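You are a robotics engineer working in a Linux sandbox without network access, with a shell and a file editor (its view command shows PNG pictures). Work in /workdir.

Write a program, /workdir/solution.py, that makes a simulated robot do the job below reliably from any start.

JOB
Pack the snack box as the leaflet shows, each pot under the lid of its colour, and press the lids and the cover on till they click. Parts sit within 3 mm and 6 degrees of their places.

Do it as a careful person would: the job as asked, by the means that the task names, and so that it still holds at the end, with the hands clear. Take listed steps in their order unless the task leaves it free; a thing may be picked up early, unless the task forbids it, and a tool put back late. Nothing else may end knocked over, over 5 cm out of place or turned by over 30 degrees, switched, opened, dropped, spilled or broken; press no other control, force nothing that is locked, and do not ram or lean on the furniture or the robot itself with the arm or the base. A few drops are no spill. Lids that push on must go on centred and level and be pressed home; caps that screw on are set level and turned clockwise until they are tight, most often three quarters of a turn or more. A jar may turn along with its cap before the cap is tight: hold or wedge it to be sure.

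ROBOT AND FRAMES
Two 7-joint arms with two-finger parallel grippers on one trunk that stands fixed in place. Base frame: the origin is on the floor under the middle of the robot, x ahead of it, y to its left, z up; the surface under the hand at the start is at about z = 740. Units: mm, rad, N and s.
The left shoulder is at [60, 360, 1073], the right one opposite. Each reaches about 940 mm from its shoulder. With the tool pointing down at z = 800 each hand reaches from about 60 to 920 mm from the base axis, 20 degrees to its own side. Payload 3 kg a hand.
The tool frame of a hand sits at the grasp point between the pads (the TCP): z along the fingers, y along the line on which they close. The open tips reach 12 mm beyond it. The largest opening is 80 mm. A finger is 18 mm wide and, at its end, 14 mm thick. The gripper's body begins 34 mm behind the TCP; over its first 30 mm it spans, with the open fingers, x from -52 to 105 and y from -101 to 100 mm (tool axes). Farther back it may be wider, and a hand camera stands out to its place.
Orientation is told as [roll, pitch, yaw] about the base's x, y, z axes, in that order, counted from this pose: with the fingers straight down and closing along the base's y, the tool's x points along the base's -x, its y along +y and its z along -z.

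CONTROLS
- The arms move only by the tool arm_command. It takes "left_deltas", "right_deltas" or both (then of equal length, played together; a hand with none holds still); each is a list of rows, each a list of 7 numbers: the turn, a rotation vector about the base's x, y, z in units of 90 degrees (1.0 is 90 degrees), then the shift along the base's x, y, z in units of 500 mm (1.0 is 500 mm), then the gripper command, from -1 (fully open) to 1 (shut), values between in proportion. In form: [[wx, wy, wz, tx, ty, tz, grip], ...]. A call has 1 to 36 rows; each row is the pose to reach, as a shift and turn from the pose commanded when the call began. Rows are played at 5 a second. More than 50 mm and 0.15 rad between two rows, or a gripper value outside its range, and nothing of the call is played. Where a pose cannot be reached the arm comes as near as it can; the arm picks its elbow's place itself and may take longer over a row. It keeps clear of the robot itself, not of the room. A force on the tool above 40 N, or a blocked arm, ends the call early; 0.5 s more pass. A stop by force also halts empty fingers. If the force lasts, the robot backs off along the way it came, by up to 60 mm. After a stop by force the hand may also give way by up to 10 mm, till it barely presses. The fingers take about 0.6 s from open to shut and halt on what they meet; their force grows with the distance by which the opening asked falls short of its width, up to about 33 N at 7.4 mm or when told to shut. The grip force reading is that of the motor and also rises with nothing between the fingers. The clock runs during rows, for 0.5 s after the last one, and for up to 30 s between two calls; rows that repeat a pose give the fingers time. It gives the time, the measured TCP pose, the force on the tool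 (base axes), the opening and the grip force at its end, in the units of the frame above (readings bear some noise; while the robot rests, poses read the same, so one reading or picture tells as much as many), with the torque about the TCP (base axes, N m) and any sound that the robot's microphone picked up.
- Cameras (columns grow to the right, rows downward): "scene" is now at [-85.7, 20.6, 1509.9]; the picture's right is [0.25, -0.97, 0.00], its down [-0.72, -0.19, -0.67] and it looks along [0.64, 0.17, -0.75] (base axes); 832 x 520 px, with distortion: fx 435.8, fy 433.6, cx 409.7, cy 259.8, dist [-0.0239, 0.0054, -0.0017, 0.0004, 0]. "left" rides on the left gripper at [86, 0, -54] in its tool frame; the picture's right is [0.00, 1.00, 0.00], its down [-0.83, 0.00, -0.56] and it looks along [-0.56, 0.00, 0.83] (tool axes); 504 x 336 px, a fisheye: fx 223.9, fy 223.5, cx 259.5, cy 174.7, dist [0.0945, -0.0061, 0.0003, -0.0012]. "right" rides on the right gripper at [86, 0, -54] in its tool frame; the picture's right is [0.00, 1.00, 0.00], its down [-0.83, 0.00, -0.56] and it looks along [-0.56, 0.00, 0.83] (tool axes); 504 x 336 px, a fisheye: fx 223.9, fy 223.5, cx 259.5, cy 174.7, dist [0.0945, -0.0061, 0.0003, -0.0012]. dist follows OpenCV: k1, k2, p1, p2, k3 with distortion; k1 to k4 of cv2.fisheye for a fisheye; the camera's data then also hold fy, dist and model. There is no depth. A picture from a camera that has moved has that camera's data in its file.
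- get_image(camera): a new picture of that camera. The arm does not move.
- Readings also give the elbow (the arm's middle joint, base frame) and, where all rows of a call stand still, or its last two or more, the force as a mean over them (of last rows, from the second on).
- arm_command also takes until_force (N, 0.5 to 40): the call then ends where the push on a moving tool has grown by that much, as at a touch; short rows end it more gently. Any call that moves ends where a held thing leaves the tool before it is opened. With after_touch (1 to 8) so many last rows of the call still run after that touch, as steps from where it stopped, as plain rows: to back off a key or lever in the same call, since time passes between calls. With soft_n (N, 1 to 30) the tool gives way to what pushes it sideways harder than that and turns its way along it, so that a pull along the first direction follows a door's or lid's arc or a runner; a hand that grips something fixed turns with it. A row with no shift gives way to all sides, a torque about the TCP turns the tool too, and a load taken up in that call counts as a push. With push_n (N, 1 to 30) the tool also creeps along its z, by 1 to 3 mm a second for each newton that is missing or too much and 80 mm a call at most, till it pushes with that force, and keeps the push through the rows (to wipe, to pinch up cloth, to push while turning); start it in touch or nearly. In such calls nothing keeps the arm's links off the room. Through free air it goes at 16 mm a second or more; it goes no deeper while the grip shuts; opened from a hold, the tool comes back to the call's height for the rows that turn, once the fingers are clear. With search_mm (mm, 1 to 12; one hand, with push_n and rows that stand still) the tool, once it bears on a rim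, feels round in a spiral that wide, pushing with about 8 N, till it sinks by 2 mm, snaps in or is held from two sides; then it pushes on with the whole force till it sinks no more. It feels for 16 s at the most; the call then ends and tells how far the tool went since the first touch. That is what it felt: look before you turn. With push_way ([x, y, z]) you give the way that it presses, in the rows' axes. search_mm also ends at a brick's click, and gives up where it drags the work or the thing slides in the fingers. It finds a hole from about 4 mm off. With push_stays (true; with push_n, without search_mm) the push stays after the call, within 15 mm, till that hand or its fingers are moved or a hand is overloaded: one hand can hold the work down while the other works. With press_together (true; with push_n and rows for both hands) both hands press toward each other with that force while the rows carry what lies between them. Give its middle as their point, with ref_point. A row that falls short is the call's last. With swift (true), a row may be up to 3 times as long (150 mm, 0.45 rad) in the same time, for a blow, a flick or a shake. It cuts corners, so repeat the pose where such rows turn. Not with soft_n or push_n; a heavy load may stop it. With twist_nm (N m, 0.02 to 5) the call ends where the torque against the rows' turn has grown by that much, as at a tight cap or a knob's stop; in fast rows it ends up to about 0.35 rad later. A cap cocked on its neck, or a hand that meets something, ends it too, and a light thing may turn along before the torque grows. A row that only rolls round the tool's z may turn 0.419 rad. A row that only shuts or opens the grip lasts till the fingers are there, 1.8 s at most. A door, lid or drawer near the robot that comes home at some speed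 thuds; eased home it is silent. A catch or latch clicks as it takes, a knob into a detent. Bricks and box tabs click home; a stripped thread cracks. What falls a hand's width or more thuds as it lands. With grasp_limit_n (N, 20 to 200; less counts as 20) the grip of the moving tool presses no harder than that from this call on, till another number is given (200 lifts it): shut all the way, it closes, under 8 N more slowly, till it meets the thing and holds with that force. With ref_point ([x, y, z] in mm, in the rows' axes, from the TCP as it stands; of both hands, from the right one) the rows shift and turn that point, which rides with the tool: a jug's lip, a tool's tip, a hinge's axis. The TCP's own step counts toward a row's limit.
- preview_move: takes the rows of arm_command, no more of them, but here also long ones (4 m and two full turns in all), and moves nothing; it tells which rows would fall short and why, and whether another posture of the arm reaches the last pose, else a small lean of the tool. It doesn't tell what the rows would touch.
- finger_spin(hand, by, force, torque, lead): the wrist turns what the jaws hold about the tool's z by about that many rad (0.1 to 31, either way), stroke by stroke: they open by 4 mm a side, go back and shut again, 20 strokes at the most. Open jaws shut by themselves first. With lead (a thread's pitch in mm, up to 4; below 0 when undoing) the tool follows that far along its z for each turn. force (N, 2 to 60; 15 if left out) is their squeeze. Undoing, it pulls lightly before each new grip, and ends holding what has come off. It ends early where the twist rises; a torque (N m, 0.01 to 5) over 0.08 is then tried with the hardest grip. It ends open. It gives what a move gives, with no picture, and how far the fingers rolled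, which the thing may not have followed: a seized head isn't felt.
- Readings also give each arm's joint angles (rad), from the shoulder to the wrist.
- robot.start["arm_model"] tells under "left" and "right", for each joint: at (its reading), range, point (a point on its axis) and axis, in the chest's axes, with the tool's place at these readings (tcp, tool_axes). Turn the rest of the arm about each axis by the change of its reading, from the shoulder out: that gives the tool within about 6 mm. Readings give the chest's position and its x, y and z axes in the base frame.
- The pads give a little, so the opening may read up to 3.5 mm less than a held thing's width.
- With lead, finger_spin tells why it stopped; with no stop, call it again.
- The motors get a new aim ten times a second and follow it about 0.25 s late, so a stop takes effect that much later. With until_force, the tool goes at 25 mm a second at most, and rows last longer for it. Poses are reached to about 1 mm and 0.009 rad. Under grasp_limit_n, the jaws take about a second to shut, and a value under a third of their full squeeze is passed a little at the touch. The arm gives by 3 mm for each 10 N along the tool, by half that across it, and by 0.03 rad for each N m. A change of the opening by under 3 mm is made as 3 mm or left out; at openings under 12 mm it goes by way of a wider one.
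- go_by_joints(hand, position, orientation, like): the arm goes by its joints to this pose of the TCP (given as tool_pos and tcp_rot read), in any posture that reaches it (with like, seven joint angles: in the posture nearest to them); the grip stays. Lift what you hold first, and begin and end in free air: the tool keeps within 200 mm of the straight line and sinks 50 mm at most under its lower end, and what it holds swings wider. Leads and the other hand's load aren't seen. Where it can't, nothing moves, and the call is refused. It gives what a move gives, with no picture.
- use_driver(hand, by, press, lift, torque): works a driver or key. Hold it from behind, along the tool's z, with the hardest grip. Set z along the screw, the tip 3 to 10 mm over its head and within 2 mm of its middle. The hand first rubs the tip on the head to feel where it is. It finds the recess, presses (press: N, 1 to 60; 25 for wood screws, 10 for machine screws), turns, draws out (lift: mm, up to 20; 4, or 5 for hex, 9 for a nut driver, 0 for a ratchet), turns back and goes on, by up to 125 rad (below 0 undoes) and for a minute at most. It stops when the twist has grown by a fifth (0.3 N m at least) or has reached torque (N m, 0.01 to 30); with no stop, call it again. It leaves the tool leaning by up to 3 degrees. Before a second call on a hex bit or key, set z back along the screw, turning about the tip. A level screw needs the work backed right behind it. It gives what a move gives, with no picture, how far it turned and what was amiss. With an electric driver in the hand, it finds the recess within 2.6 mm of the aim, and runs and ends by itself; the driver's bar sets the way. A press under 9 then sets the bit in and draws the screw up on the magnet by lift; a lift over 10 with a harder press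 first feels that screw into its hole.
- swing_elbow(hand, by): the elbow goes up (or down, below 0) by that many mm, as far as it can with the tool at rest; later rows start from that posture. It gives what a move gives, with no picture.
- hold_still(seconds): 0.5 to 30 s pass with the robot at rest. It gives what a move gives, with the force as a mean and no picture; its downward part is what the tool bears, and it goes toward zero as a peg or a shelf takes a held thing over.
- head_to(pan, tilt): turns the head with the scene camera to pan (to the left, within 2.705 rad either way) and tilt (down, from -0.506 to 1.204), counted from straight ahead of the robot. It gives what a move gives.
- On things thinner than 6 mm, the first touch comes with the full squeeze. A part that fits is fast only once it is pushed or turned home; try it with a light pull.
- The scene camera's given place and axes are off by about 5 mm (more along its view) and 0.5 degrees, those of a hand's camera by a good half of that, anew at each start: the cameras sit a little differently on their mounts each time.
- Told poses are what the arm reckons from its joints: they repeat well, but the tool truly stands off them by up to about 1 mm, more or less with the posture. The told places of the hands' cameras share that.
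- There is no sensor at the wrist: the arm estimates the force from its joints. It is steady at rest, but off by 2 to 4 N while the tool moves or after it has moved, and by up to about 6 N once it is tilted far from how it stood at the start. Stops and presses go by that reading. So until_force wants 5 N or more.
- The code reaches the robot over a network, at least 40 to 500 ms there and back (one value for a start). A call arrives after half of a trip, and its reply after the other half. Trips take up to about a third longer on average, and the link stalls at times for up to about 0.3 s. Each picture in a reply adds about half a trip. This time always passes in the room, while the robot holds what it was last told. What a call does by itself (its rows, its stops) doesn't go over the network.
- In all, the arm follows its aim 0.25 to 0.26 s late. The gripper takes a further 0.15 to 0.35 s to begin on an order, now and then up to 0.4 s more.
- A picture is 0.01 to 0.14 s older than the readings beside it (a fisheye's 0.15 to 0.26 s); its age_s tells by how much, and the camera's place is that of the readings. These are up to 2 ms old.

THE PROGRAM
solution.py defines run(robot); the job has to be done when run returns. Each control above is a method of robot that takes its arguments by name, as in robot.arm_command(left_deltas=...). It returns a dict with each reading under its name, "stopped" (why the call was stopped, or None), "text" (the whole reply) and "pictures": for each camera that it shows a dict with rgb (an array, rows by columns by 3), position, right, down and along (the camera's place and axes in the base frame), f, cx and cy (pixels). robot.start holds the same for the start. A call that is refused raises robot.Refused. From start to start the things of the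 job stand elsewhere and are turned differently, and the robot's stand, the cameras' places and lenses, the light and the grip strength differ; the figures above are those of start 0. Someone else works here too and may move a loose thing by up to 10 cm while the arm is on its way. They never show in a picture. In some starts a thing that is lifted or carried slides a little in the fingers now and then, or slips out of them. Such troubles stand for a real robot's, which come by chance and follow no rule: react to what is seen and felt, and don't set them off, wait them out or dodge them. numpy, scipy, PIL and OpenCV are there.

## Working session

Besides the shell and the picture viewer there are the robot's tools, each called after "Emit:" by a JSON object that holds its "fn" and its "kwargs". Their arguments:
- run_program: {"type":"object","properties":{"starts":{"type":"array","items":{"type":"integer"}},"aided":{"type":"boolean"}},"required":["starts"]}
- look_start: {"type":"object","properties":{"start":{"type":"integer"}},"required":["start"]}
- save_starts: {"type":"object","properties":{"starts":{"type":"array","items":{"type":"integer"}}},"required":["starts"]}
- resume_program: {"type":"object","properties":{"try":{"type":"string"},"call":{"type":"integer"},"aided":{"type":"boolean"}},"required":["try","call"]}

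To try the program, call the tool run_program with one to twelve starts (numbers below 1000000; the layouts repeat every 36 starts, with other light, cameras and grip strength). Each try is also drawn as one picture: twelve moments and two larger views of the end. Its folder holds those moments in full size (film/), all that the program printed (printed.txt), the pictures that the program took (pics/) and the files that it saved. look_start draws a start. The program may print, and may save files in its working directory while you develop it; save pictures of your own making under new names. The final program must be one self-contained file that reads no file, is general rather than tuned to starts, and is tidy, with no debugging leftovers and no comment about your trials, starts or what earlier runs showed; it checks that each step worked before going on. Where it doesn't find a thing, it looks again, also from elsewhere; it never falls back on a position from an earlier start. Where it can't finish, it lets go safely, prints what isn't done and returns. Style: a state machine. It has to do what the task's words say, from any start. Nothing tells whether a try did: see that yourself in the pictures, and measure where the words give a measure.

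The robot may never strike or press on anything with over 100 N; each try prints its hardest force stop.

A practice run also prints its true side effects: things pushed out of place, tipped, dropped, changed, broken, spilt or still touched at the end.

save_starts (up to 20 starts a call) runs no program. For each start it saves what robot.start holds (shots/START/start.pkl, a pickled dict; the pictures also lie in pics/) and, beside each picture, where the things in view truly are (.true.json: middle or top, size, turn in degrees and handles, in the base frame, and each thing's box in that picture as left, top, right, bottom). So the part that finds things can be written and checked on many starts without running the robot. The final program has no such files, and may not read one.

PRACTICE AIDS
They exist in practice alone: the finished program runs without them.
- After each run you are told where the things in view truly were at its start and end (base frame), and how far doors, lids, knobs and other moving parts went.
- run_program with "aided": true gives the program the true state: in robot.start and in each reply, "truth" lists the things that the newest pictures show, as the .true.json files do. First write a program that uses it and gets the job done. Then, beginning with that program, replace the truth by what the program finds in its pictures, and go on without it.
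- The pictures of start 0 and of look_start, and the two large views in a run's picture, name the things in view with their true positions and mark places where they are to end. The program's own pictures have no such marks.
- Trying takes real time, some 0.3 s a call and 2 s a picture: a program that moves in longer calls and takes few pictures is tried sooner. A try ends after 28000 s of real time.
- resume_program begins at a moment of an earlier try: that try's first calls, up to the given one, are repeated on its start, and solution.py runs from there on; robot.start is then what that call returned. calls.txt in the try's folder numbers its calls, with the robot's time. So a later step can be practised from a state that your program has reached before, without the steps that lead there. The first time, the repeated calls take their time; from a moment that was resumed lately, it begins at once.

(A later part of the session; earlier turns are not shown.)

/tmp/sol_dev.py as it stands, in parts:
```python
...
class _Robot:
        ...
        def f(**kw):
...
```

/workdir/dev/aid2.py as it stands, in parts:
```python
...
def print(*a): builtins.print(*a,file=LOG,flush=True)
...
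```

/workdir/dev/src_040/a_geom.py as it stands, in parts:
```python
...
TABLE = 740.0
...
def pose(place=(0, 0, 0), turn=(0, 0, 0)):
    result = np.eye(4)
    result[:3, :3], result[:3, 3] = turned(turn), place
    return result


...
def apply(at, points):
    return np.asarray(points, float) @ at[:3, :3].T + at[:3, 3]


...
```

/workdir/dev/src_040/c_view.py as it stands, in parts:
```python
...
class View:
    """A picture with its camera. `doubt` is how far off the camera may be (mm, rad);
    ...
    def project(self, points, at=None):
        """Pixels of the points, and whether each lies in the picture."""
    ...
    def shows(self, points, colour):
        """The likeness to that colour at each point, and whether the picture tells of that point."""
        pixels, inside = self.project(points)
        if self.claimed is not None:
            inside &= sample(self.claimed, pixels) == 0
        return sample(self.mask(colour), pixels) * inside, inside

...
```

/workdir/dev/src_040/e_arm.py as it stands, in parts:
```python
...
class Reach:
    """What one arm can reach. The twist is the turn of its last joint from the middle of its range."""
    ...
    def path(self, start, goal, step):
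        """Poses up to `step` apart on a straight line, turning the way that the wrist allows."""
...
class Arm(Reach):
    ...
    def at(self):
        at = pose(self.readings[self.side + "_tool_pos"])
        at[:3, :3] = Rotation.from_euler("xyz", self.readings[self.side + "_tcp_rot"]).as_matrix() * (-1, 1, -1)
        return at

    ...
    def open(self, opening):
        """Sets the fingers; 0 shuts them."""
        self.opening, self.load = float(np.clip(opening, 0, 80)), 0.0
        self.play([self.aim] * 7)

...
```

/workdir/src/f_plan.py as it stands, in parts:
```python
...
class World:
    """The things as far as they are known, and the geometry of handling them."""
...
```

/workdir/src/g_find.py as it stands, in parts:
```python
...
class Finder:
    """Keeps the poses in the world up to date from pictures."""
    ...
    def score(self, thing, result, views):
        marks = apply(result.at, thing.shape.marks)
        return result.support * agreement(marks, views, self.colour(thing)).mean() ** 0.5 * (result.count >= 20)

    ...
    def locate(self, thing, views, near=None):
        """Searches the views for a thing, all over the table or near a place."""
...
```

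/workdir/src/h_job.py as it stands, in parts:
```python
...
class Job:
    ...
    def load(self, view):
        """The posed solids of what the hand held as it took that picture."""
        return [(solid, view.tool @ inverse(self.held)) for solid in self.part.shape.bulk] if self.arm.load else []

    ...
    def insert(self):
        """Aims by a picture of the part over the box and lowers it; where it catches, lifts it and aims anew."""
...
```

```bash
cd /workdir; cat src/f_plan.py
```

```text
# ---------------------------------------------------------------- planning

PITCHES = (0, 0.26, -0.26, 0.52, -0.52, 0.72, -0.72)
# A part is taken to its seat, a better spot or the other hand; drawn nearer or into place; or felt for its way up.
Aim = Enum("Aim", "PACK STAGE PASS DRAG SLIDE FEEL")


@dataclass(eq=False)
class Grasp:
    tool: np.ndarray        # the tool in the part's frame as the fingers come down
    held: np.ndarray        # and once they have shut and drawn the part into line
    width: float
    openings: tuple         # roomiest first
    cost: float
    plain: bool = False     # good for setting the part into the box
    stands: bool = False    # good for setting it upright on the table

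    def twin(self, twin):
        return replace(self, tool=twin @ self.tool, held=twin @ self.held)


@dataclass(eq=False)
class Pick:
    arm: Reach
    grasp: Grasp
    opening: float
    aim: Aim
    cost: float
    way: np.ndarray = None  # how far the part is to slide


def standing(part, held):
    """The twin with which a hand that holds the part so can stand it on the table, or None."""
    twin = max(part.kind.twins, key=lambda twin: -(twin @ held)[2, 2])
    tool = twin @ held
    return twin if tool[2, 2] < -0.7 and apply(tool, BODY_SKIN)[:, 2].min() > 2 else None


def grasps_of(part):
    """The ways to grip a part, leaving out those that its twins give."""
    kind, result = part.kind, []
    for rest in (*kind.rests, *kind.spares):
        upright = rest is kind.rests[0]
        back = inverse(resting(part.shape, rest.turn, 0))
        slants = [(0, 0)]
        if kind is DIVIDER and upright:
            slants += [(0, side * roll) for side in (1, -1) for roll in (0.07, 0.14, 0.2, 0.26)]
        elif kind in (ICE, *CUTLERY):
            slants += [(side * skew, 0) for side in (1, -1) for skew in (0.45, 0.8)]
        for (rank, along), pitch, flip, (skew, roll) in itertools.product(
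                enumerate(rest.alongs), PITCHES, spins(2), slants):
            if skew and abs(pitch) < 0.5 or roll and pitch:
                continue
            turn = flip @ pose(turn=(PI + pitch) * Y) @ pose(-3.5 * Z)
            height = max(rest.pads - 4 * (pitch != 0 and rest.pads > 30) + 10 * abs(roll),
                         (1 if rest.pads < 5 else 2) - apply(turn, TIP.points)[:, 2].min())
            pads = back @ pose((along, 0, height))
            need = rest.width / np.cos(skew) + 18 * abs(np.tan(skew)) + 20 * abs(roll)
            unseen = kind is DIVIDER and inverse(pads @ turn)[0, 3] < -8
            result.append(Grasp(pads @ pose(turn=skew * Z + roll * X) @ turn, pads @ turn, rest.width,
                                tuple(min(need + spare, 80) for spare in (22, 14, 8, 5)),
                                rest.cost + 0.5 * rank + 4 * abs(pitch) + 10 * abs(skew) + 40 * abs(roll) + 3 * unseen,
                                upright and not skew and (not pitch or kind is DIVIDER),
                                standing(part, pads @ turn) is not None))
    return result


class World:
    """The things as far as they are known, and the geometry of handling them."""

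    def __init__(self, arms):
        self.arms = arms
        self.box = Thing("box", box_shape())
        self.leaflet = Thing("leaflet", leaflet_shape())
        self.drainer = Thing("drainer", drainer_shape())
        self.parts = packing_list()
        self.things = [self.box, self.leaflet, self.drainer] + self.parts
        self.grasps = {part: grasps_of(part) for part in self.parts}

    def other(self, arm):
        return next(other for other in self.arms if other is not arm)

    def known(self, but=None):
        return [thing for thing in self.things if thing is not but and thing.at is not None]

    def solids(self, but=None):
        return [pair for thing in self.known(but) for pair in thing.solids()]

    def beside(self, thing, at):
        """The other solids if the thing had that pose: what is packed goes with the box."""
        move = same_way(at, thing.at) @ inverse(thing.at) if thing is self.box and thing.at is not None else pose()
        return [(solid, move @ other.at if other.packed else other.at)
                for other in self.known(thing) for solid in other.shape.bulk]

    def move_box(self, at):
        for part in self.parts:
            if part.packed:
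                part.at = at @ inverse(self.box.at) @ part.at
        self.box.at = at

    def seat(self, part):
        """Where the part has to go: its place in the box, shifted with the part that it fits onto."""
        seat, base = self.box.at @ part.seat, part.base
        if base is None or not base.packed or part.clicked:
            return seat
        shift = level(apply(base.at, base.shape.top) - apply(self.box.at @ base.seat, base.shape.top))
        return pose(shift / 2 if part.kind is DIVIDER else shift) @ seat

    def uppermost(self):
        """The packed parts that can still be taken out."""
        packed = [part for part in self.parts if part.packed]
        below = [part.base for part in self.parts if part.packed or part.clicked]
        return [part for part in packed if part not in below
                and (part.kind is not DIVIDER or all(other.kind is not POT for other in packed))]

    def boxed(self, part):
        """Whether the part lies in or on the box."""
        return (np.abs(apply(inverse(self.box.at), part.middle)[:2]) < (125, 72)).all()

    def mislay(self, part):
        """Forgets the pose of a part that isn't quite where it was thought to be."""
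        part.tumbled |= self.boxed(part)
        part.hint, part.last, part.at, part.packed = part.middle, part.at, None, False

    def misfit(self, part):
        """How far the part is off its place, as a share of the 3 mm and 6 degrees allowed."""
        off = inverse(self.box.at @ part.seat) @ part.at
        angle = lean(off[:3, 2]) if part.kind.round else min(norm(turn_of(off @ twin)) for twin in part.kind.twins)
        return max(norm(apply(off, part.shape.middle) - part.shape.middle) / 3, angle / np.radians(6))

    # ---- room

    def gap(self, points, but=None):
        """The least distance, up to 30 mm, from the points to any thing but one."""
        least, low, high = 30.0, points.min(0) - 30, points.max(0) + 30
        for thing in self.known(but):
            corners = apply(thing.at, thing.shape.corners)
            if (corners.max(0) > low).all() and (corners.min(0) < high).all():
                near = ((points < corners.max(0) + 30) & (points > corners.min(0) - 30)).all(1)
                least = solid_gap(points[near], thing.solids(), least)
        return least

    def room(self, tool, opening, but=None):
        """The hand's least distance from things on its way straight down to that pose."""
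        points = apply(tool, hand_skin(opening))
        if points[:, 2].min() < TABLE + 0.5:
            return -9
        least = self.gap(points, but)
        if least < -2:
            return least
        return min(least, self.gap(np.vstack([points + up * Z for up in (9, 20, 36, 60)]), but))

    def straddles(self, part, tool, opening):
        """Whether the fingers would have a wall or a divider between them along with the part."""
        between = apply(tool, [(x, y, 9) for x in (-7, 7) for y in np.arange(-opening / 2, opening / 2)])
        walls = [pair for thing in [self.box] + self.parts[:2] if thing is not part for pair in thing.solids()]
        return solid_gap(between, walls) < 0

    def route(self, arm, start, goal, points):
        """Stops that take the points (in the tool's frame) up, over all things and down to the goal.
        A clear way that the arm may fall short of is better than one that meets something."""
        best = -np.inf, None
        for inward, height in itertools.product((0, 90, 180), range(780, 1041, 20)):
            ends = [raised(at, max(0, height - at[2, 3])) for at in (start, goal)]
            vias = [pose(inward * unit(level(arm.shoulder - at[:3, 3]))) @ at for at in ends
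                    if inward and 0 < arm.slack(at) + 50 < 250]
            sweep = [apply(at, points) for at in arm.course(ends[0], vias + ends[1:], 30)]
            least = min(min(self.gap(swept), swept[:, 2].min() - TABLE, 20) for swept in sweep)
            merit = least - 15 * (min(map(arm.slack, ends)) < -5)
            if merit > best[0] + 2:
                best = merit, ends[:1] + vias + ends[1:]
            if best[0] >= 16:
                break
        return best[1] + [goal]

    # ---- grasps

    def seating(self, part, arm, held):
        """The cost and the twin with which the arm, holding the part so, sets it in best."""
        twins = np.array(part.kind.twins)
        tools = self.seat(part) @ twins @ held
        costs = np.where(lean(-tools[:, :3, 2]) < 0.8, arm.strain(tools) + cramp(arm.slack(tools), 25), np.inf)
        best = np.inf, None
        for index in np.argsort(costs):
            if costs[index] >= best[0]:
                break
            room = self.room(tools[index], part.kind.release - 3, part)
            if room > -1.8 and costs[index] + cramp(room, 4) < best[0]:
                best = costs[index] + cramp(room, 4), twins[index]
        return best

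    def options(self, part, at, plain):
        """The grasps of the part at that pose that an arm reaches, cheapest first: (cost, arm, grasp, twin)."""
        grasps = [grasp for grasp in self.grasps[part] if grasp.plain or not plain]
        tools = at @ np.array(part.kind.twins) @ np.array([grasp.tool for grasp in grasps])[:, None]
        tilt = np.abs(tools[..., 2, 1])
        own = np.where((tools[..., 2, 2] < -0.68) & (tilt < 0.6), [[grasp.cost] for grasp in grasps] + 8 * tilt, np.inf)
        costs = np.array([own + arm.strain(tools) for arm in self.arms])
        for side, index, twin in zip(*np.unravel_index(np.argsort(costs, axis=None), costs.shape)):
            if np.isinf(costs[side, index, twin]):
                return
            yield costs[side, index, twin], self.arms[side], grasps[index], part.kind.twins[twin]

    def opening_for(self, part, grasp):
        """The cost of the room round that grasp, and the opening that gives most of it."""
        seated = norm(part.middle - apply(self.seat(part), part.shape.middle)) < 12
        best, least = (np.inf, None), -3 if seated else 1
        tool = part.at @ grasp.tool
        bumps = sum(norm((tool - bump)[:3, 3]) < 12 and abs(tool[:3, 1] @ bump[:3, 1]) > 0.9 for bump in part.bumps)
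        if bumps > 1 or self.gap(apply(tool, hand_skin(grasp.width + 2)), part) < -2.5:
            return best
        for opening in grasp.openings + ((part.kind.release,) if seated and grasp.plain else ()):
            room = self.room(tool, opening)
            if room > least and cramp(room, 7) + 6 * bumps < best[0] and not self.straddles(part, tool, opening):
                best = cramp(room, 7) + 6 * bumps, opening
            if room >= (opening - grasp.openings[-1]) / 2 + 2 or room < -8:
                break
        return best

    def direct_pick(self, part):
        """The best grasp with which one arm takes the part from where it is to its seat."""
        best, least, seatings = None, np.inf, {}
        for cost, arm, grasp, twin in self.options(part, part.at, True):
            if cost > least - 1:
                break
            if (arm, grasp) not in seatings:
                seatings[arm, grasp] = self.seating(part, arm, grasp.held)[0]
            if cost + seatings[arm, grasp] < least - 0.5:
                extra, opening = self.opening_for(part, grasp.twin(twin))
                if cost + extra + seatings[arm, grasp] < least:
                    least = cost + extra + seatings[arm, grasp]
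                    best = Pick(arm, grasp.twin(twin), opening, Aim.PACK, cost + extra)
        return best

    def pick(self, part):
        """The best grasp of the part: one that packs it, else one that brings it nearer to that."""
        if part.unsure and part.at[2, 2] > 0.98:
            return self.touch(part, Aim.FEEL) or self.touch(part, Aim.DRAG)
        off = apply(inverse(self.seat(part)), part.at[:3, 3])
        if part.kind in CUTLERY and not part.tumbled and abs(off[0]) > 1 and self.misfit(part) < 1.3:
            slide = self.touch(part, Aim.SLIDE)
            if slide:
                return replace(slide, way=-off[0] * level(part.at[:3, 0]))
        best = None if part.unsure else self.direct_pick(part)
        for cost, arm, grasp, twin in self.options(part, part.at, False):
            aim, cost = (Aim.STAGE, cost + 8) if grasp.stands else (Aim.PASS, cost + 25)
            if best and cost > best.cost + (17 if aim is Aim.PASS else 0):
                break
            if best is None or cost < best.cost:
                extra, opening = self.opening_for(part, grasp.twin(twin))
                if cost + extra < (best.cost if best else np.inf) and (
                        aim is Aim.STAGE or self.partner(part, self.other(arm), grasp.held, grasp.width)):
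                    best = Pick(arm, grasp.twin(twin), opening, aim, cost + extra)
        return best if best or self.misfit(part) < 2 else self.touch(part, Aim.DRAG)

    def touch(self, part, aim):
        """The best way for the shut fingertips to bear on the top of a part."""
        arm = min(self.arms, key=lambda arm: norm(arm.shoulder - part.middle))
        outward = heading(part.middle - arm.shoulder)
        spot = apply(part.at, -8 * X) if part.kind in CUTLERY else part.middle
        own = apply(part.at, part.shape.skin)
        spot[2] = own[norm(level(own - spot)) < 14, 2].max()
        slants = (0, 0.25, 0.45, 0.6, 0.75) if aim is Aim.DRAG else (0, 0.25, 0.45)
        best, least = None, np.inf
        for slant, aside, twist in itertools.product(slants, (0, 0.3, -0.3, 0.6, -0.6), np.arange(-2.6, 2.7, 0.2)):
            tool = arm.posed(spot, np.sin(slant) * bearing(outward + aside) - np.cos(slant) * Z, twist)
            tips = apply(tool, np.vstack([apply(at, TIP.points) for at in finger_poses(0)]))
            tool = pose(spot - tips[tips[:, 2] < tips[:, 2].min() + 1].mean(0)) @ tool
            cost = arm.strain(tool) + 3 * slant
            if cost < least:
                room = self.room(tool, 0, part)
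                if room > 1 and cost + cramp(room, 8) < least:
                    least, tool = cost + cramp(room, 8), inverse(part.at) @ tool
                    best = Pick(arm, Grasp(tool, tool, 0, (0,), 0), 0, aim, least)
        return best

    def drag_way(self, part, arm, tool):
        """A free way along the table that ends with room round the part and within easy reach."""
        own, hand = apply(part.at, part.shape.skin), apply(tool, hand_skin(0))
        start = min(0, self.gap(own, part))

        def merit(way):
            free = min(min(self.gap(own + share * way, part) - start, self.gap(hand + share * way, part) - 2)
                       for share in np.linspace(0.2, 1, 5))
            far = norm(level(part.middle + way - arm.shoulder))
            return (40 * min(free, 0) + 3 * self.gap(own + way, part) - max(far - 700, 380 - (part.middle + way)[0], 0)
                    - 0.1 * norm(way) - 1000 * (arm.slack(pose(way) @ tool) < 0))

        along = heading(part.at[:3, 0])
        return max((length * bearing(along + turn * PI / 12) for length in (40, 70, 100, 140) for turn in range(24)),
                   key=merit)

    def staging(self, part, arm, held, avoid=(0, 0, 0)):
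        """The nearest free pose at which the arm can set the part down so that it is easy to pack."""
        spots = grid((400, 721), (-420, 561), 35)
        spots = spots[norm(spots - level(np.array(avoid))) > 150]
        twin = standing(part, held)
        if twin is None:
            return None
        upright = resting(part.shape, pose()) @ twin
        best, before = (np.inf, None), part.at
        for spot in spots[np.argsort(norm(spots - level(arm.at[:3, 3])))]:
            for spin in spins(8):
                part.at = pose(spot) @ spin @ upright
                tool = part.at @ held
                strain = max(arm.strain(tool), arm.strain(raised(tool, 90)))
                if strain > 3 or self.gap(apply(part.at, part.shape.skin), part) < 25:
                    continue
                if self.room(tool, 70, part) > 10:
                    pick = self.direct_pick(part)
                    if pick and pick.cost < best[0]:
                        best = pick.cost, part.at
            if best[0] < 4:
                break
        part.at = before
        return best[1]

    def partner(self, part, taker, held, width):
        """A plain grasp with which the taker gets the part from the hand that holds it so."""
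        giver, best = hand_solids(held, width + 14), (np.inf, None)
        for grasp in self.grasps[part]:
            if not grasp.plain or grasp.cost > best[0] or not np.allclose(grasp.tool, grasp.held):
                continue
            if part.kind is DIVIDER and self.seating(part, taker, grasp.held)[1] is None:
                continue
            hand = hand_skin(grasp.openings[1])
            for twin in part.kind.twins:
                way = np.vstack([apply(backed(twin @ grasp.held, back), hand) for back in (0, 25)])
                gap = solid_gap(way, giver)
                if gap > 4 and grasp.cost + cramp(gap, 20) < best[0]:
                    best = grasp.cost + cramp(gap, 20), grasp.twin(twin)
        return best[1]

    def meetings(self, giver, held, taken):
        """Poses of the part in mid-air at which both hands reach it, the easiest first."""
        taker = self.other(giver)
        across = unit((backed(taken, 150) - backed(held, 150))[:3, 3])
        middle = (held + taken)[:3, 3] / 2
        aligned = inverse(frame(middle, across, unit(np.cross(across, (0.3, 0.5, 0.8)))))
        found = []
        for yaw, roll, x in itertools.product((0, 0.4, -0.4), np.arange(0, 2 * PI, PI / 12), (480, 560)):
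            at = pose((x, 0, 960), yaw * Z) @ pose(turn=roll * Y) @ pose(turn=(giver.sign + 1) * PI / 2 * Z) @ aligned
            cost = sum(arm.strain(at @ tool) + lean(-(at @ tool)[:3, 2]) ** 4 / 2
                       for arm, tool in ((giver, held), (taker, taken)))
            if cost < 20:
                found.append((cost, at))
        return [at for _, at in sorted(found, key=lambda entry: entry[0])]
```

```bash
cd /workdir; cat src/e_arm.py; cat dev/wrap.py; cat dev/hook_drop.py; cat runs/043_start153/pics/346_right.json
```

```text
# ---------------------------------------------------------------- the arms

TIP = Solid(block(span(9), (0, 14), (-1, 12)))
SHANK = Solid(np.vstack([block(span(9), (0, 14), (-5, -1)), block(span(10), (8, 24), (-21, -20)),
                         block(span(10), (8, 30), (-35, -34))]))
PALM = Solid(block(span(21), span(102), (-105, -34)))
HOUSINGS = [Solid(block((-53, -20), span(18), (-79, -41))), Solid(block((20, 112), span(14), (-100, -58))),
            Solid(block((74, 112), span(14), (-81, -46))), Solid(lathe((50, -105), (50, -250)))]
FINGER_SKIN = np.vstack([skin(TIP, 4.5), skin(SHANK, 6)])
BODY_SKIN = np.vstack([skin(PALM, 17)] + [skin(solid, 12) for solid in HOUSINGS[:3]] + [skin(HOUSINGS[3], 35)])
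DOWN = pose(turn=PI * Y)
STRAIGHT = [0, 0, 0, 2.3, 0, 0.85, 0]       # joint angles with the elbow over the shoulder
SHORTEST, LONGEST = 230, 715                # from shoulder to wrist


def finger_poses(opening):
    return [spin @ pose(opening / 2 * Y) for spin in spins(2)]


def hand_skin(opening):
    return np.vstack([BODY_SKIN] + [apply(at, FINGER_SKIN) for at in finger_poses(opening)])


def hand_solids(at, opening):
    return ([(solid, at @ finger) for finger in finger_poses(opening) for solid in (TIP, SHANK)]
            + [(solid, at) for solid in [PALM] + HOUSINGS])


def backed(tool, distance):
    return tool @ pose(-distance * Z)


class Dropped(Exception):
    """What the hand held has left it."""


class Reach:
    """What one arm can reach. The twist is the turn of its last joint from the middle of its range."""

    def __init__(self, side):
        self.side = side
        self.sign = 1 if side == "left" else -1
        self.shoulder = np.array([60, 360 * self.sign, 1073])
        self.park = pose((400, 520 * self.sign, 1000)) @ DOWN
        self.middle = pose((480, 0, 960), -0.7 * self.sign * Z) @ DOWN
        self.home = pose((570, 360 * self.sign, 1010)) @ DOWN      # where the upper arm can stand upright

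    def outward(self, place, axis):
        way = place - 207 * axis - self.shoulder
        return unit(way - dot(way, axis)[..., None] * axis)

    def neutral(self, place, axis):
        way = self.outward(place, axis)
        return unit(way + self.sign * np.cross(axis, way))

    def twist(self, at):
        x, axis = at[..., :3, 0], at[..., :3, 2]
        zero = self.neutral(at[..., :3, 3], axis)
        return np.arctan2(dot(x, np.cross(axis, zero)), -dot(x, zero))

    def posed(self, place, axis, twist):
        x = -turned(-axis * twist) @ self.neutral(place, axis)
        return frame(place, np.cross(axis, x), axis)

    def slack(self, at):
        """How far the arm is from being stretched out; negative where the pose is out of reach."""
        place, axis = at[..., :3, 3], at[..., :3, 2]
        stretch = norm(place - 207 * axis - 88 * self.outward(place, axis) - self.shoulder)
        return np.where((np.abs(self.twist(at)) < 2.68) & (stretch > SHORTEST), LONGEST - stretch, -99)

    def strain(self, at):
        """The cost of a pose to this arm, which is high where it is stretched out, folded up or twisted."""
        slack = self.slack(at)
        cost = cramp(slack, 30) + cramp(LONGEST - SHORTEST - slack, 70) + 0.2 * self.twist(at) ** 2 - slack / 200 + 2
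        return np.where(slack > 0, cost, np.inf)

    def nearer(self, at):
        """The pose, drawn toward the shoulder if it is out of reach."""
        inward = unit(level(self.shoulder - at[:3, 3]))
        poses = (pose(back * inward) @ at for back in range(0, 300, 20))
        return next((near for near in poses if self.slack(near) > 10), at)

    def path(self, start, goal, step):
        """Poses up to `step` apart on a straight line, turning the way that the wrist allows."""
        swing = np.cross(start[:3, 2], goal[:3, 2])
        swing = unit(swing) * np.arctan2(norm(swing), start[:3, 2] @ goal[:3, 2])
        twists = self.twist(start), self.twist(goal)
        count = int(norm(goal[:3, 3] - start[:3, 3]) / step) + 1
        while True:
            poses = [self.posed((1 - s) * start[:3, 3] + s * goal[:3, 3], turned(s * swing) @ start[:3, 2],
                                (1 - s) * twists[0] + s * twists[1]) for s in np.linspace(0, 1, count + 1)]
            turn = max(norm(turn_of(inverse(a) @ b)) for a, b in zip(poses, poses[1:]))
            if turn < 0.13 or count > 120:
                return poses[1:]
            count = int(count * turn / 0.125) + 1

    def course(self, start, stops, step):
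        poses = [start]
        for stop in stops:
            poses += self.path(poses[-1], stop, step)
        return poses[1:]


def cramp(gap, wanted):
    """The cost of having less room than wanted."""
    return 6 * np.maximum(0, 1 - gap / wanted) ** 2


class Arm(Reach):
    """One arm with its gripper and camera. Both arms share the newest readings."""

    def __init__(self, robot, side, readings):
        super().__init__(side)
        self.robot, self.readings = robot, readings
        self.aim = self.at          # the pose last commanded, as far as it is known
        self.opening = 80.0
        self.load = 0.0             # the width of what it holds
        self.clicked = False
        self.short = False          # its last move fell short of the pose
        self.eye = inverse(self.at) @ camera_pose(robot.start["pictures"][side])
        self.mount, self.doubt, self.gains = np.eye(4), (3, 0.006), None

    @property
    def at(self):
        at = pose(self.readings[self.side + "_tool_pos"])
        at[:3, :3] = Rotation.from_euler("xyz", self.readings[self.side + "_tcp_rot"]).as_matrix() * (-1, 1, -1)
        return at

    @property
    def width(self):
        return self.readings[self.side + "_grip_width"]

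    @property
    def force(self):
        return np.array(self.readings[self.side + "_contact_force"])

    @property
    def joints(self):
        return np.array(self.readings[self.side + "_joint angles"])

    @property
    def wound(self):
        """Whether shoulder or wrist have drifted so far that a joint has come to its end, or soon may."""
        return self.short or abs(self.joints[2]) > 0.9 or abs(self.joints[4]) > 1.8

    def go_home(self, share, ahead):
        """Goes home by the joints, and so by that share toward the usual posture. False if no way leads there."""
        place, like = self.home[:3, 3] + ahead * X, self.joints + share * (STRAIGHT - self.joints)
        try:
            self.readings.update(self.robot.go_by_joints(hand=self.side, position=place.tolist(),
                                                         orientation=[0, 0, 0], like=like.tolist()))
        except self.robot.Refused:
            return False
        return True

    def unwind(self):
        """In free air: brings the arm into its usual posture, in stages if need be."""
        for _ in range(4):
            if not any(self.go_home(share, ahead) for share in (1, 0.5, 0.25) for ahead in (50, 0, -50)):
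                self.readings.update(self.robot.swing_elbow(hand=self.side, by=300))
            if abs(self.joints[2]) < 0.3 and abs(self.joints[4]) < 1:
                break
        self.aim, self.short = self.at, False

    def rows(self, poses):
        rows = [[*turn_of(at @ inverse(self.aim)) / (PI / 2), *(at - self.aim)[:3, 3] / 500, 1 - self.opening / 40]
                for at in poses]
        return {self.side + "_deltas": np.array(rows).tolist()}

    def play(self, poses, **options):
        """Goes through the poses. True if nothing stopped it and it got there."""
        while poses:
            turns = np.array([norm(turn_of(at @ inverse(self.aim))) for at in poses[:36]] + [PI])
            count = (turns > 2.8).argmax()
            reply = self.robot.arm_command(**self.rows(poses[:count]), **options)
            self.readings.update(reply)
            self.clicked |= "snap" in str(reply.get("heard"))
            aim, poses = poses[count - 1], poses[count:]
            shift, turn = (self.at - aim)[:3, 3], turn_of(self.at @ inverse(aim))
            share = 1 if reply["stopped"] or norm(shift) > 1.5 or norm(turn) > 0.015 else 0.25
            self.aim = nudged(aim, share * shift, share * turn, aim[:3, 3])
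            if self.load and (self.width < self.load / 2 or "left the tool" in str(reply["stopped"])):
                self.load = 0.0
                raise Dropped
            self.short = not reply["stopped"] and (norm(shift) > 10 or norm(turn) > 0.1)
            if reply["stopped"] or self.short:
                return False
        return True

    def move(self, *stops, step=35, feel=None, points=None):
        """Goes by the stops and comes to rest; with `feel` it ends at a touch of so many newtons.
        It sinks slowly wherever any of the `points` (in the tool's frame) are as low as the things."""
        poses = [self.aim]
        for at in self.course(self.aim, stops, step):
            way = (at - poses[-1])[:3, 3]
            low = points is not None and apply(at, points)[:, 2].min() < TABLE + 95
            poses += self.path(poses[-1], at, 7 * norm(way) / -way[2]) if low and way[2] < -7 else [at]
        return self.play(poses[1:] + poses[-1:] * 2, **({"until_force": feel} if feel else {}))

    def reaches(self, *stops):
        """Whether the robot itself finds that the arm gets by these stops."""
        poses = self.course(self.aim, stops, 200)
        rows = self.rows(poses[::-len(poses) // 30][::-1])
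        return not self.robot.preview_move(**rows).get(self.side + " hand would fall short")

    def shift(self, by, step=10, feel=None):
        return self.move(pose(by) @ self.aim, step=step, feel=feel)

    def open(self, opening):
        """Sets the fingers; 0 shuts them."""
        self.opening, self.load = float(np.clip(opening, 0, 80)), 0.0
        self.play([self.aim] * 7)

    def withdraw(self):
        """Backs off from the other hand, and parks."""
        self.move(backed(self.at, 90), self.park)
        if self.wound:
            self.unwind()
            self.move(self.park)

    def look(self):
        picture = self.robot.get_image(camera=self.side)["pictures"][self.side]
        tool = camera_pose(picture) @ inverse(self.eye)
        view = View(picture, self.mount, self.doubt, self.gains, hand_solids(tool, self.width - 2)[:5])
        view.tool, self.gains = tool, view.gains
        return view

    def facing(self, target, distance, yaw):
        """The upright tool pose at which the camera has the target that far off, in the middle of its picture."""
        tool = pose(turn=yaw * Z) @ DOWN
        return pose(target - apply(tool @ self.eye, distance * Z)) @ tool


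# ======== dev wrapper
import pickle, time, traceback
DEV = dict(@OPTS@)
_LOG = open('log.txt', 'w'); _T = {}; _VIEWS = []; _FITS = []
_NAMES = {'teal snack box': 'box', 'green toddler spoon': 'spoon', 'orange toddler fork': 'fork', 'snack box cover': 'cover', 'small drainer': 'drainer'}
def _short(n): return _NAMES.get(n, n.replace('snack ', '').replace('pot lid', 'lid'))
def _log(*a): print(*a, file=_LOG, flush=True)
def _r(v, k=1): return '[' + ' '.join('%.*f' % (k, x) for x in v) + ']'
def _tpose(t):
    a = np.radians(t['yaw']) + (PI / 2 if _short(t['name']) in ('spoon', 'fork', 'ice pack') else 0)
    return pose(t['centre'][:2] + [t['foot_top_z'][0]], a * Z)
class _Robot:
    def __init__(s, r):
        s.r = r; s.start = r.start; s.Refused = r.Refused; s.n = 0; s.t = 0; s.upd(r.start); s.pecks = 0
    def upd(s, L):
        for t in L.get('truth') or []: _T[_short(t['name'])] = t
        s.t = L.get('t', s.t); return L
    def __getattr__(s, k):
        def f(**kw):
            s.n += 1
            try: L = s.upd(getattr(s.r, k)(**kw))
            except s.r.Refused as e: _log('   REFUSED', k, e); raise
            if k == 'go_by_joints': _log('  UNWIND')
            if k == 'preview_move': _log('    preview', {a: b for a, b in L.items() if 'short' in a})
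            if k == 'arm_command':
                h = 'left' if 'left_deltas' in kw else 'right'; rows = kw[h + '_deltas']
                extra = {a: b for a, b in L.items() if not a.startswith(('left', 'right', 'chest', 'head ', 'stopped')) and a not in ('t', 'text', 'truth', 'pictures', 'stopped') and b}
                _log('    #%d' % s.n, h[0], len(rows), 'd', _r(np.array(rows[-1][3:6]) * 500), '->', _r(L[h + '_tool_pos']), 'F', _r(L[h + '_contact_force']), 'w', L[h + '_grip_width'], 'J', _r(L[h + '_joint angles'][:3]), ('STOP ' + L['stopped'][11:17]+L['stopped'].split(':')[-1][:32]) if L['stopped'] else '', extra or '')
            return L
        return f
def _err(thing, at):
    t = _T.get(thing.name)
    if t is None or at is None: return ''
    tp = _tpose(t); d = apply(at, thing.shape.middle) - t['centre']
    if t['tilt'] < 3: d[2] = at[2, 3] - tp[2, 3]
    y = np.degrees(heading(at[:3, 0]) - heading(tp[:3, 0])); per = 360 if thing.name in ('spoon', 'fork', 'box') else 180
    return 'err ' + _r(d) + ('' if thing.kind and thing.kind.round else ' yaw %.1f' % ((y + per / 2) % per - per / 2)) + ' tilt %.0f/%d' % (np.degrees(lean(at[:3, 2])), t['tilt'])
def _rel(part):
    if part.name not in _T or 'box' not in _T: return ''
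    o = inverse(_tpose(_T['box']) @ part.seat) @ _tpose(_T[part.name])
    return 'true ' + _r(o[:3, 3]) + ' yaw %.0f tilt %d' % (0 if part.kind.round else (np.degrees(heading(o[:3, 0])) + 90) % 180 - 90, _T[part.name]['tilt'])
_fit0 = Finder.fit; _quiet = [0]
def _fit(self, thing, guess, views, doubt=FLAT, *a, **k):
    r = _fit0(self, thing, guess, views, doubt, *a, **k)
    if not _quiet[0]:
        _log('   fit', thing.name, 'v%s' % [getattr(v, 'index', -1) for v in views], 's%.2f n%d' % (r.support, r.count), 'moved', _r((r.at - guess)[:3, 3]), _err(thing, r.at), ('mount ' + _r(r.mount[:3, 3]) + _r(turn_of(r.mount), 4)) if k.get('calibrate') else '')
    _FITS.append((thing.name, [getattr(v, 'index', -1) for v in views], guess, r.at, r.support, r.cameras, _quiet[0], {t.name: t.at for t in self.world.things}))
    return r
Finder.fit = _fit
_low0 = Job.lower
def _lower(self, *a, **k):
    h = _low0(self, *a, **k); _log('  LOW %.1f' % h); return h
Job.lower = _lower
_loc0 = Finder.locate; _sc0 = Finder.score; _SC = []
def _score(self, *a): _SC.append(_sc0(self, *a)); return _SC[-1]
def _locate(self, thing, *a, **k):
    _quiet[0] += 1; _SC.clear(); t0 = time.time(); r = _loc0(self, thing, *a, **k); _quiet[0] -= 1
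    _log('   locate', thing.name, r, 'tumbled' * bool(thing.tumbled), _r(_SC, 2), _err(thing, thing.at), '%.0fs' % (time.time() - t0)); return r
Finder.locate = _locate; Finder.score = _score
_v0 = View.__init__
def _vinit(self, picture, mount, doubt, gains=None, screens=()):
    _v0(self, picture, mount, doubt, gains, screens); self.index = len(_VIEWS)
    _VIEWS.append((picture, mount, doubt, self.gains, [at for _, at in screens], dict(_T)))
View.__init__ = _vinit
def _state(name):
    f = getattr(Job, name)
    def g(self):
        _log('%s %s %s #%d t%.0f' % (name.upper(), self.part and self.part.name, self.arm.side, self.robot.n, self.robot.t))
        hook = globals().get('_before_' + name)
        if hook: hook(self)
        _up = self.world.uppermost(); r = f(self); p = self.part
        if name == 'plan' and r is State.APPROACH: k = self.pick; t = p.at @ k.grasp.tool; _log('  pick', k.aim.name, k.arm.side, 'c%.0f lean%.0f slack%.0f open%.0f' % (k.cost, np.degrees(lean(-t[:3, 2])), k.arm.slack(t), k.opening), _r(k.grasp.held[:3, 3]))
        if name == 'check' and p.at is not None: _log('  RESULT', p.name, p.packed, 'misfit %.2f' % self.world.misfit(p), 'seen', _r((inverse(self.world.box.at @ p.seat) @ p.at)[:3, 3]), _rel(p))
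        if name == 'inspect':
            for p in _up: _log('  INSPECT', p.name, p.packed, 'LOST' if p.at is None else 'misfit %.2f' % self.world.misfit(p), _rel(p))
        return r
    setattr(Job, name, g)
for _s in State: _state(_s.name.lower())
@HOOKS@
def run(robot):
    t0 = time.time(); job = Job(_Robot(robot))
    try: job.run()
    except SystemExit: pass
    except Exception: _log(traceback.format_exc()); print(traceback.format_exc()[-600:])
    _log('real %.0f cpu %.0f' % (time.time() - t0, time.process_time()))
    pickle.dump((_VIEWS, _FITS), open('log.pkl', 'wb'))
_DROPPED = set(); _RNG = None
def _before_carry(job):
    global _RNG
    part, arm = job.part, job.arm
    if _RNG is None: _RNG = np.random.default_rng(int(abs(job.robot.start['right_tool_pos'][0]) * 10) + DEV.get('seed', 0))
    if part.name in _DROPPED or _RNG.random() > (0.9 if part.kind in (DIVIDER, ICE, COVER) else 0.6): _DROPPED.add(part.name); return
    _DROPPED.add(part.name)
    twin = job.world.seating(part, arm, job.held)[1]
    if twin is None: return
    held = twin @ job.held; goal = raised(job.world.seat(part) @ held, part.kind.hover)
    pts = np.vstack([hand_skin(arm.width), apply(inverse(job.held), part.shape.skin)])
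    poses = arm.course(arm.aim, job.world.route(arm, arm.at, goal, pts), 22)
    k = max(2, int(len(poses) * _RNG.uniform(0.1, 1.0)))
    _log('  DROP at %d/%d' % (k, len(poses)))
    poses = poses[:k + 3]; head, tail = poses[:-5], poses[-5:]
    if head: arm.play(head)
    arm.opening = min(80, arm.load + 20); arm.load = 0
    arm.play(tail + tail[-1:] * 4)
    raise Dropped
{"position": [358.9, 81.4, 977.8], "right": [0.5615, 0.8275, -0.002], "down": [0.6841, -0.4628, 0.5638], "along": [0.4656, -0.3179, -0.826], "f": 223.9, "cx": 259.5, "cy": 174.7, "fy": 223.5, "dist": [0.0945, -0.0061, 0.0003, -0.0012], "model": "fisheye", "age_s": 0.214}
```

```bash
cd /workdir; cat > dev/t50.py <<'E'
import sys,json,glob; sys.path.insert(0,'/workdir')
exec(''.join(open(f).read() for f in sorted(glob.glob('/workdir/src/*.py'))))
from PIL import Image
D='/workdir/runs/043_start153/pics/'
def V(n,g=None):
    j=json.load(open(D+n+'.json')); j['rgb']=np.array(Image.open(D+n+'.png').convert('RGB')); v=View(j,np.eye(4),(2,0.004),g); v.name=n; return v
G={'right':V('357_right').gains,'left':V('364_left').gains}
names=sorted(f.split('/')[-1][:-4] for f in glob.glob(D+'*.png') if int(f.split('/')[-1][:3])>=346)
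views=[V(n,G[n[4:]]) for n in names]
w=World([Reach('left'),Reach('right')]); F=Finder(w)
w.box.at=pose((500,263,TABLE),np.radians(115)*Z)
P={p.name:p for p in w.parts}
for n,xy in {'red lid':(794,-275),'green lid':(692,-227),'yellow lid':(734,-31),'purple lid':(553,-119)}.items(): P[n].at=pose((*xy,TABLE))
p=P['purple pot']; p.tumbled=True; p.hint=np.array([505,-60,TABLE+15.])
true=np.array([295,-170,766.])
for v in views:
    px,ins=v.project(true); 
    if ins: print(v.name,px.round(),v.shows(true[None],'purple')[0].round(2))
f0=Finder.fit
def ff(self,thing,guess,views,*a,**k):
    r=f0(self,thing,guess,views,*a,**k); print('  fit',apply(guess,thing.shape.middle).round(),guess[:3,2].round(1),[v.name for v in views],'%.2f %d'%(r.support,r.count),apply(r.at,thing.shape.middle).round(),r.at[:3,2].round(2),'%.2f'%self.score(thing,r,views)); return r
Finder.fit=ff
for k in (3,11,19):
    print(k,F.locate(p,views[:k],p.hint if k==3 else None), p.at is not None and p.middle); p.at=None
E
python3 dev/t50.py 2>&1 | cut -c1-190 | head -70
```

```text
346_right [ 65. 137.] [1.]
351_right [455. 132.] [1.]
353_right [422.   6.] [1.]
374_right [413. 159.] [1.]
383_left [ 74. 277.] [1.]
390_left [ 87. 222.] [1.]
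393_right [ 64. 139.] [1.]
397_right [456. 133.] [1.]
399_right [481. 194.] [1.]
405_right [421.   7.] [1.]
424_right [413. 159.] [1.]
434_left [ 76. 279.] [1.]
440_left [ 87. 221.] [1.]
  fit [ 316. -168.  766.] [-1.  -0.2  0.1] ['351_right', '346_right'] 0.95 204 [ 299. -169.  766.] [-0.8  -0.6   0.09] 0.84
  fit [ 316. -168.  766.] [0.3 0.9 0.1] ['351_right', '346_right'] 0.75 211 [ 298. -172.  766.] [0.75 0.66 0.09] 0.67
  fit [ 316. -168.  766.] [-0.9  0.5  0.1] ['351_right', '346_right'] 0.42 196 [ 301. -171.  766.] [-0.7   0.71  0.09] 0.36
  fit [ 316. -168.  762.] [0. 0. 1.] ['351_right', '346_right'] 0.50 205 [ 296. -172.  762.] [-0. -0.  1.] 0.43
  fit [ 316. -168.  766.] [ 0.5 -0.9  0.1] ['351_right', '346_right'] 0.44 193 [ 300. -169.  766.] [ 0.6  -0.8   0.09] 0.39
  fit [ 316. -168.  766.] [ 0.9 -0.3  0.1] ['351_right', '346_right'] 0.42 194 [ 300. -169.  766.] [ 0.73 -0.68  0.09] 0.38
  fit [ 316. -168.  766.] [-0.3  0.9  0.1] ['351_right', '346_right'] 0.40 194 [ 301. -170.  766.] [-0.55  0.83  0.09] 0.35
  fit [ 316. -168.  766.] [0.9 0.3 0.1] ['351_right', '346_right'] 0.82 211 [ 298. -171.  766.] [0.81 0.58 0.09] 0.73
  fit [ 316. -168.  766.] [-0.2 -1.   0.1] ['351_right', '346_right'] 0.95 204 [ 299. -169.  766.] [-0.79 -0.61  0.09] 0.84
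  fit [ 316. -159.  766.] [-0.6 -0.8  0.1] ['351_right', '346_right'] 0.95 202 [ 300. -169.  766.] [-0.79 -0.6   0.09] 0.84
3 True [ 299.49006214 -169.27627407  765.69183318]
  fit [ 298. -168.  766.] [-1.   0.2  0.1] ['353_right', '351_right', '346_right'] 0.77 250 [ 300. -170.  766.] [-0.87 -0.48  0.09] 0.68
  fit [ 298. -168.  766.] [-0.8 -0.6  0.1] ['353_right', '351_right', '346_right'] 0.94 251 [ 299. -169.  766.] [-0.8  -0.6   0.09] 0.84
  fit [ 298. -168.  766.] [1.  0.2 0.1] ['353_right', '351_right', '346_right'] 0.80 269 [ 298. -170.  766.] [0.8  0.6  0.09] 0.70
  fit [ 298. -168.  766.] [-0.2 -1.   0.1] ['353_right', '351_right', '346_right'] 0.94 252 [ 299. -169.  766.] [-0.78 -0.62  0.09] 0.83
  fit [ 298. -168.  766.] [0.  1.  0.1] ['353_right', '351_right', '346_right'] 0.69 255 [ 298. -170.  766.] [0.64 0.76 0.09] 0.62
  fit [ 298. -168.  766.] [ 0.5 -0.9  0.1] ['353_right', '351_right', '346_right'] 0.46 251 [ 299. -167.  766.] [ 0.57 -0.82  0.09] 0.41
  fit [ 298. -168.  766.] [0.6 0.8 0.1] ['353_right', '351_right', '346_right'] 0.75 265 [ 298. -170.  766.] [0.77 0.63 0.09] 0.67
  fit [ 298. -168.  766.] [-0.6  0.8  0.1] ['353_right', '351_right', '346_right'] 0.49 243 [ 300. -168.  766.] [-0.62  0.78  0.09] 0.43
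  fit [ 298. -177.  762.] [ 0. -0. -1.] ['353_right', '351_right', '346_right'] 0.38 269 [ 293. -168.  762.] [-0.  0. -1.] 0.33
  fit [ 298. -177.  762.] [0. 0. 1.] ['353_right', '351_right', '346_right'] 0.51 267 [ 298. -171.  762.] [ 0. -0.  1.] 0.44
11 True [ 299.37700233 -169.10941457  765.69389119]
  fit [ 289. -177.  766.] [1.  0.2 0.1] ['351_right', '346_right', '374_right', '390_left'] 0.76 371 [ 295. -170.  766.] [0.81 0.57 0.09] 0.66
  fit [ 289. -177.  766.] [ 0.9 -0.5  0.1] ['351_right', '346_right', '374_right', '390_left'] 0.43 361 [ 295. -168.  766.] [ 0.74 -0.67  0.09] 0.38
  fit [ 289. -177.  766.] [0.5 0.9 0.1] ['351_right', '346_right', '374_right', '390_left'] 0.75 374 [ 295. -170.  766.] [0.78 0.62 0.09] 0.65
  fit [ 289. -177.  766.] [-1.  -0.2  0.1] ['351_right', '346_right', '374_right', '390_left'] 0.94 360 [ 297. -169.  766.] [-0.81 -0.58  0.09] 0.84
  fit [ 298. -168.  766.] [-0.9 -0.5  0.1] ['353_right', '351_right', '346_right', '374_right'] 0.93 337 [ 299. -169.  766.] [-0.8  -0.59  0.09] 0.82
  fit [ 289. -177.  766.] [ 0.3 -0.9  0.1] ['351_right', '346_right', '374_right', '390_left'] 0.47 371 [ 296. -168.  766.] [ 0.55 -0.83  0.09] 0.42
  fit [ 298. -168.  766.] [-0.9  0.5  0.1] ['353_right', '351_right', '346_right', '374_right'] 0.37 334 [ 299. -167.  766.] [-0.75  0.65  0.09] 0.32
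  fit [ 298. -168.  766.] [-0.3  0.9  0.1] ['353_right', '351_right', '346_right', '374_right'] 0.47 352 [ 300. -168.  766.] [-0.49  0.87  0.09] 0.42
  fit [ 289. -177.  766.] [-0.5 -0.9  0.1] ['351_right', '346_right', '374_right', '390_left'] 0.95 362 [ 297. -169.  766.] [-0.8  -0.6   0.09] 0.85
  fit [ 289. -177.  762.] [0. 0. 1.] ['351_right', '346_right', '374_right', '390_left'] 0.47 374 [ 296. -172.  762.] [ 0. -0.  1.] 0.41
19 True [ 296.87624595 -168.75858892  765.69504721]
```

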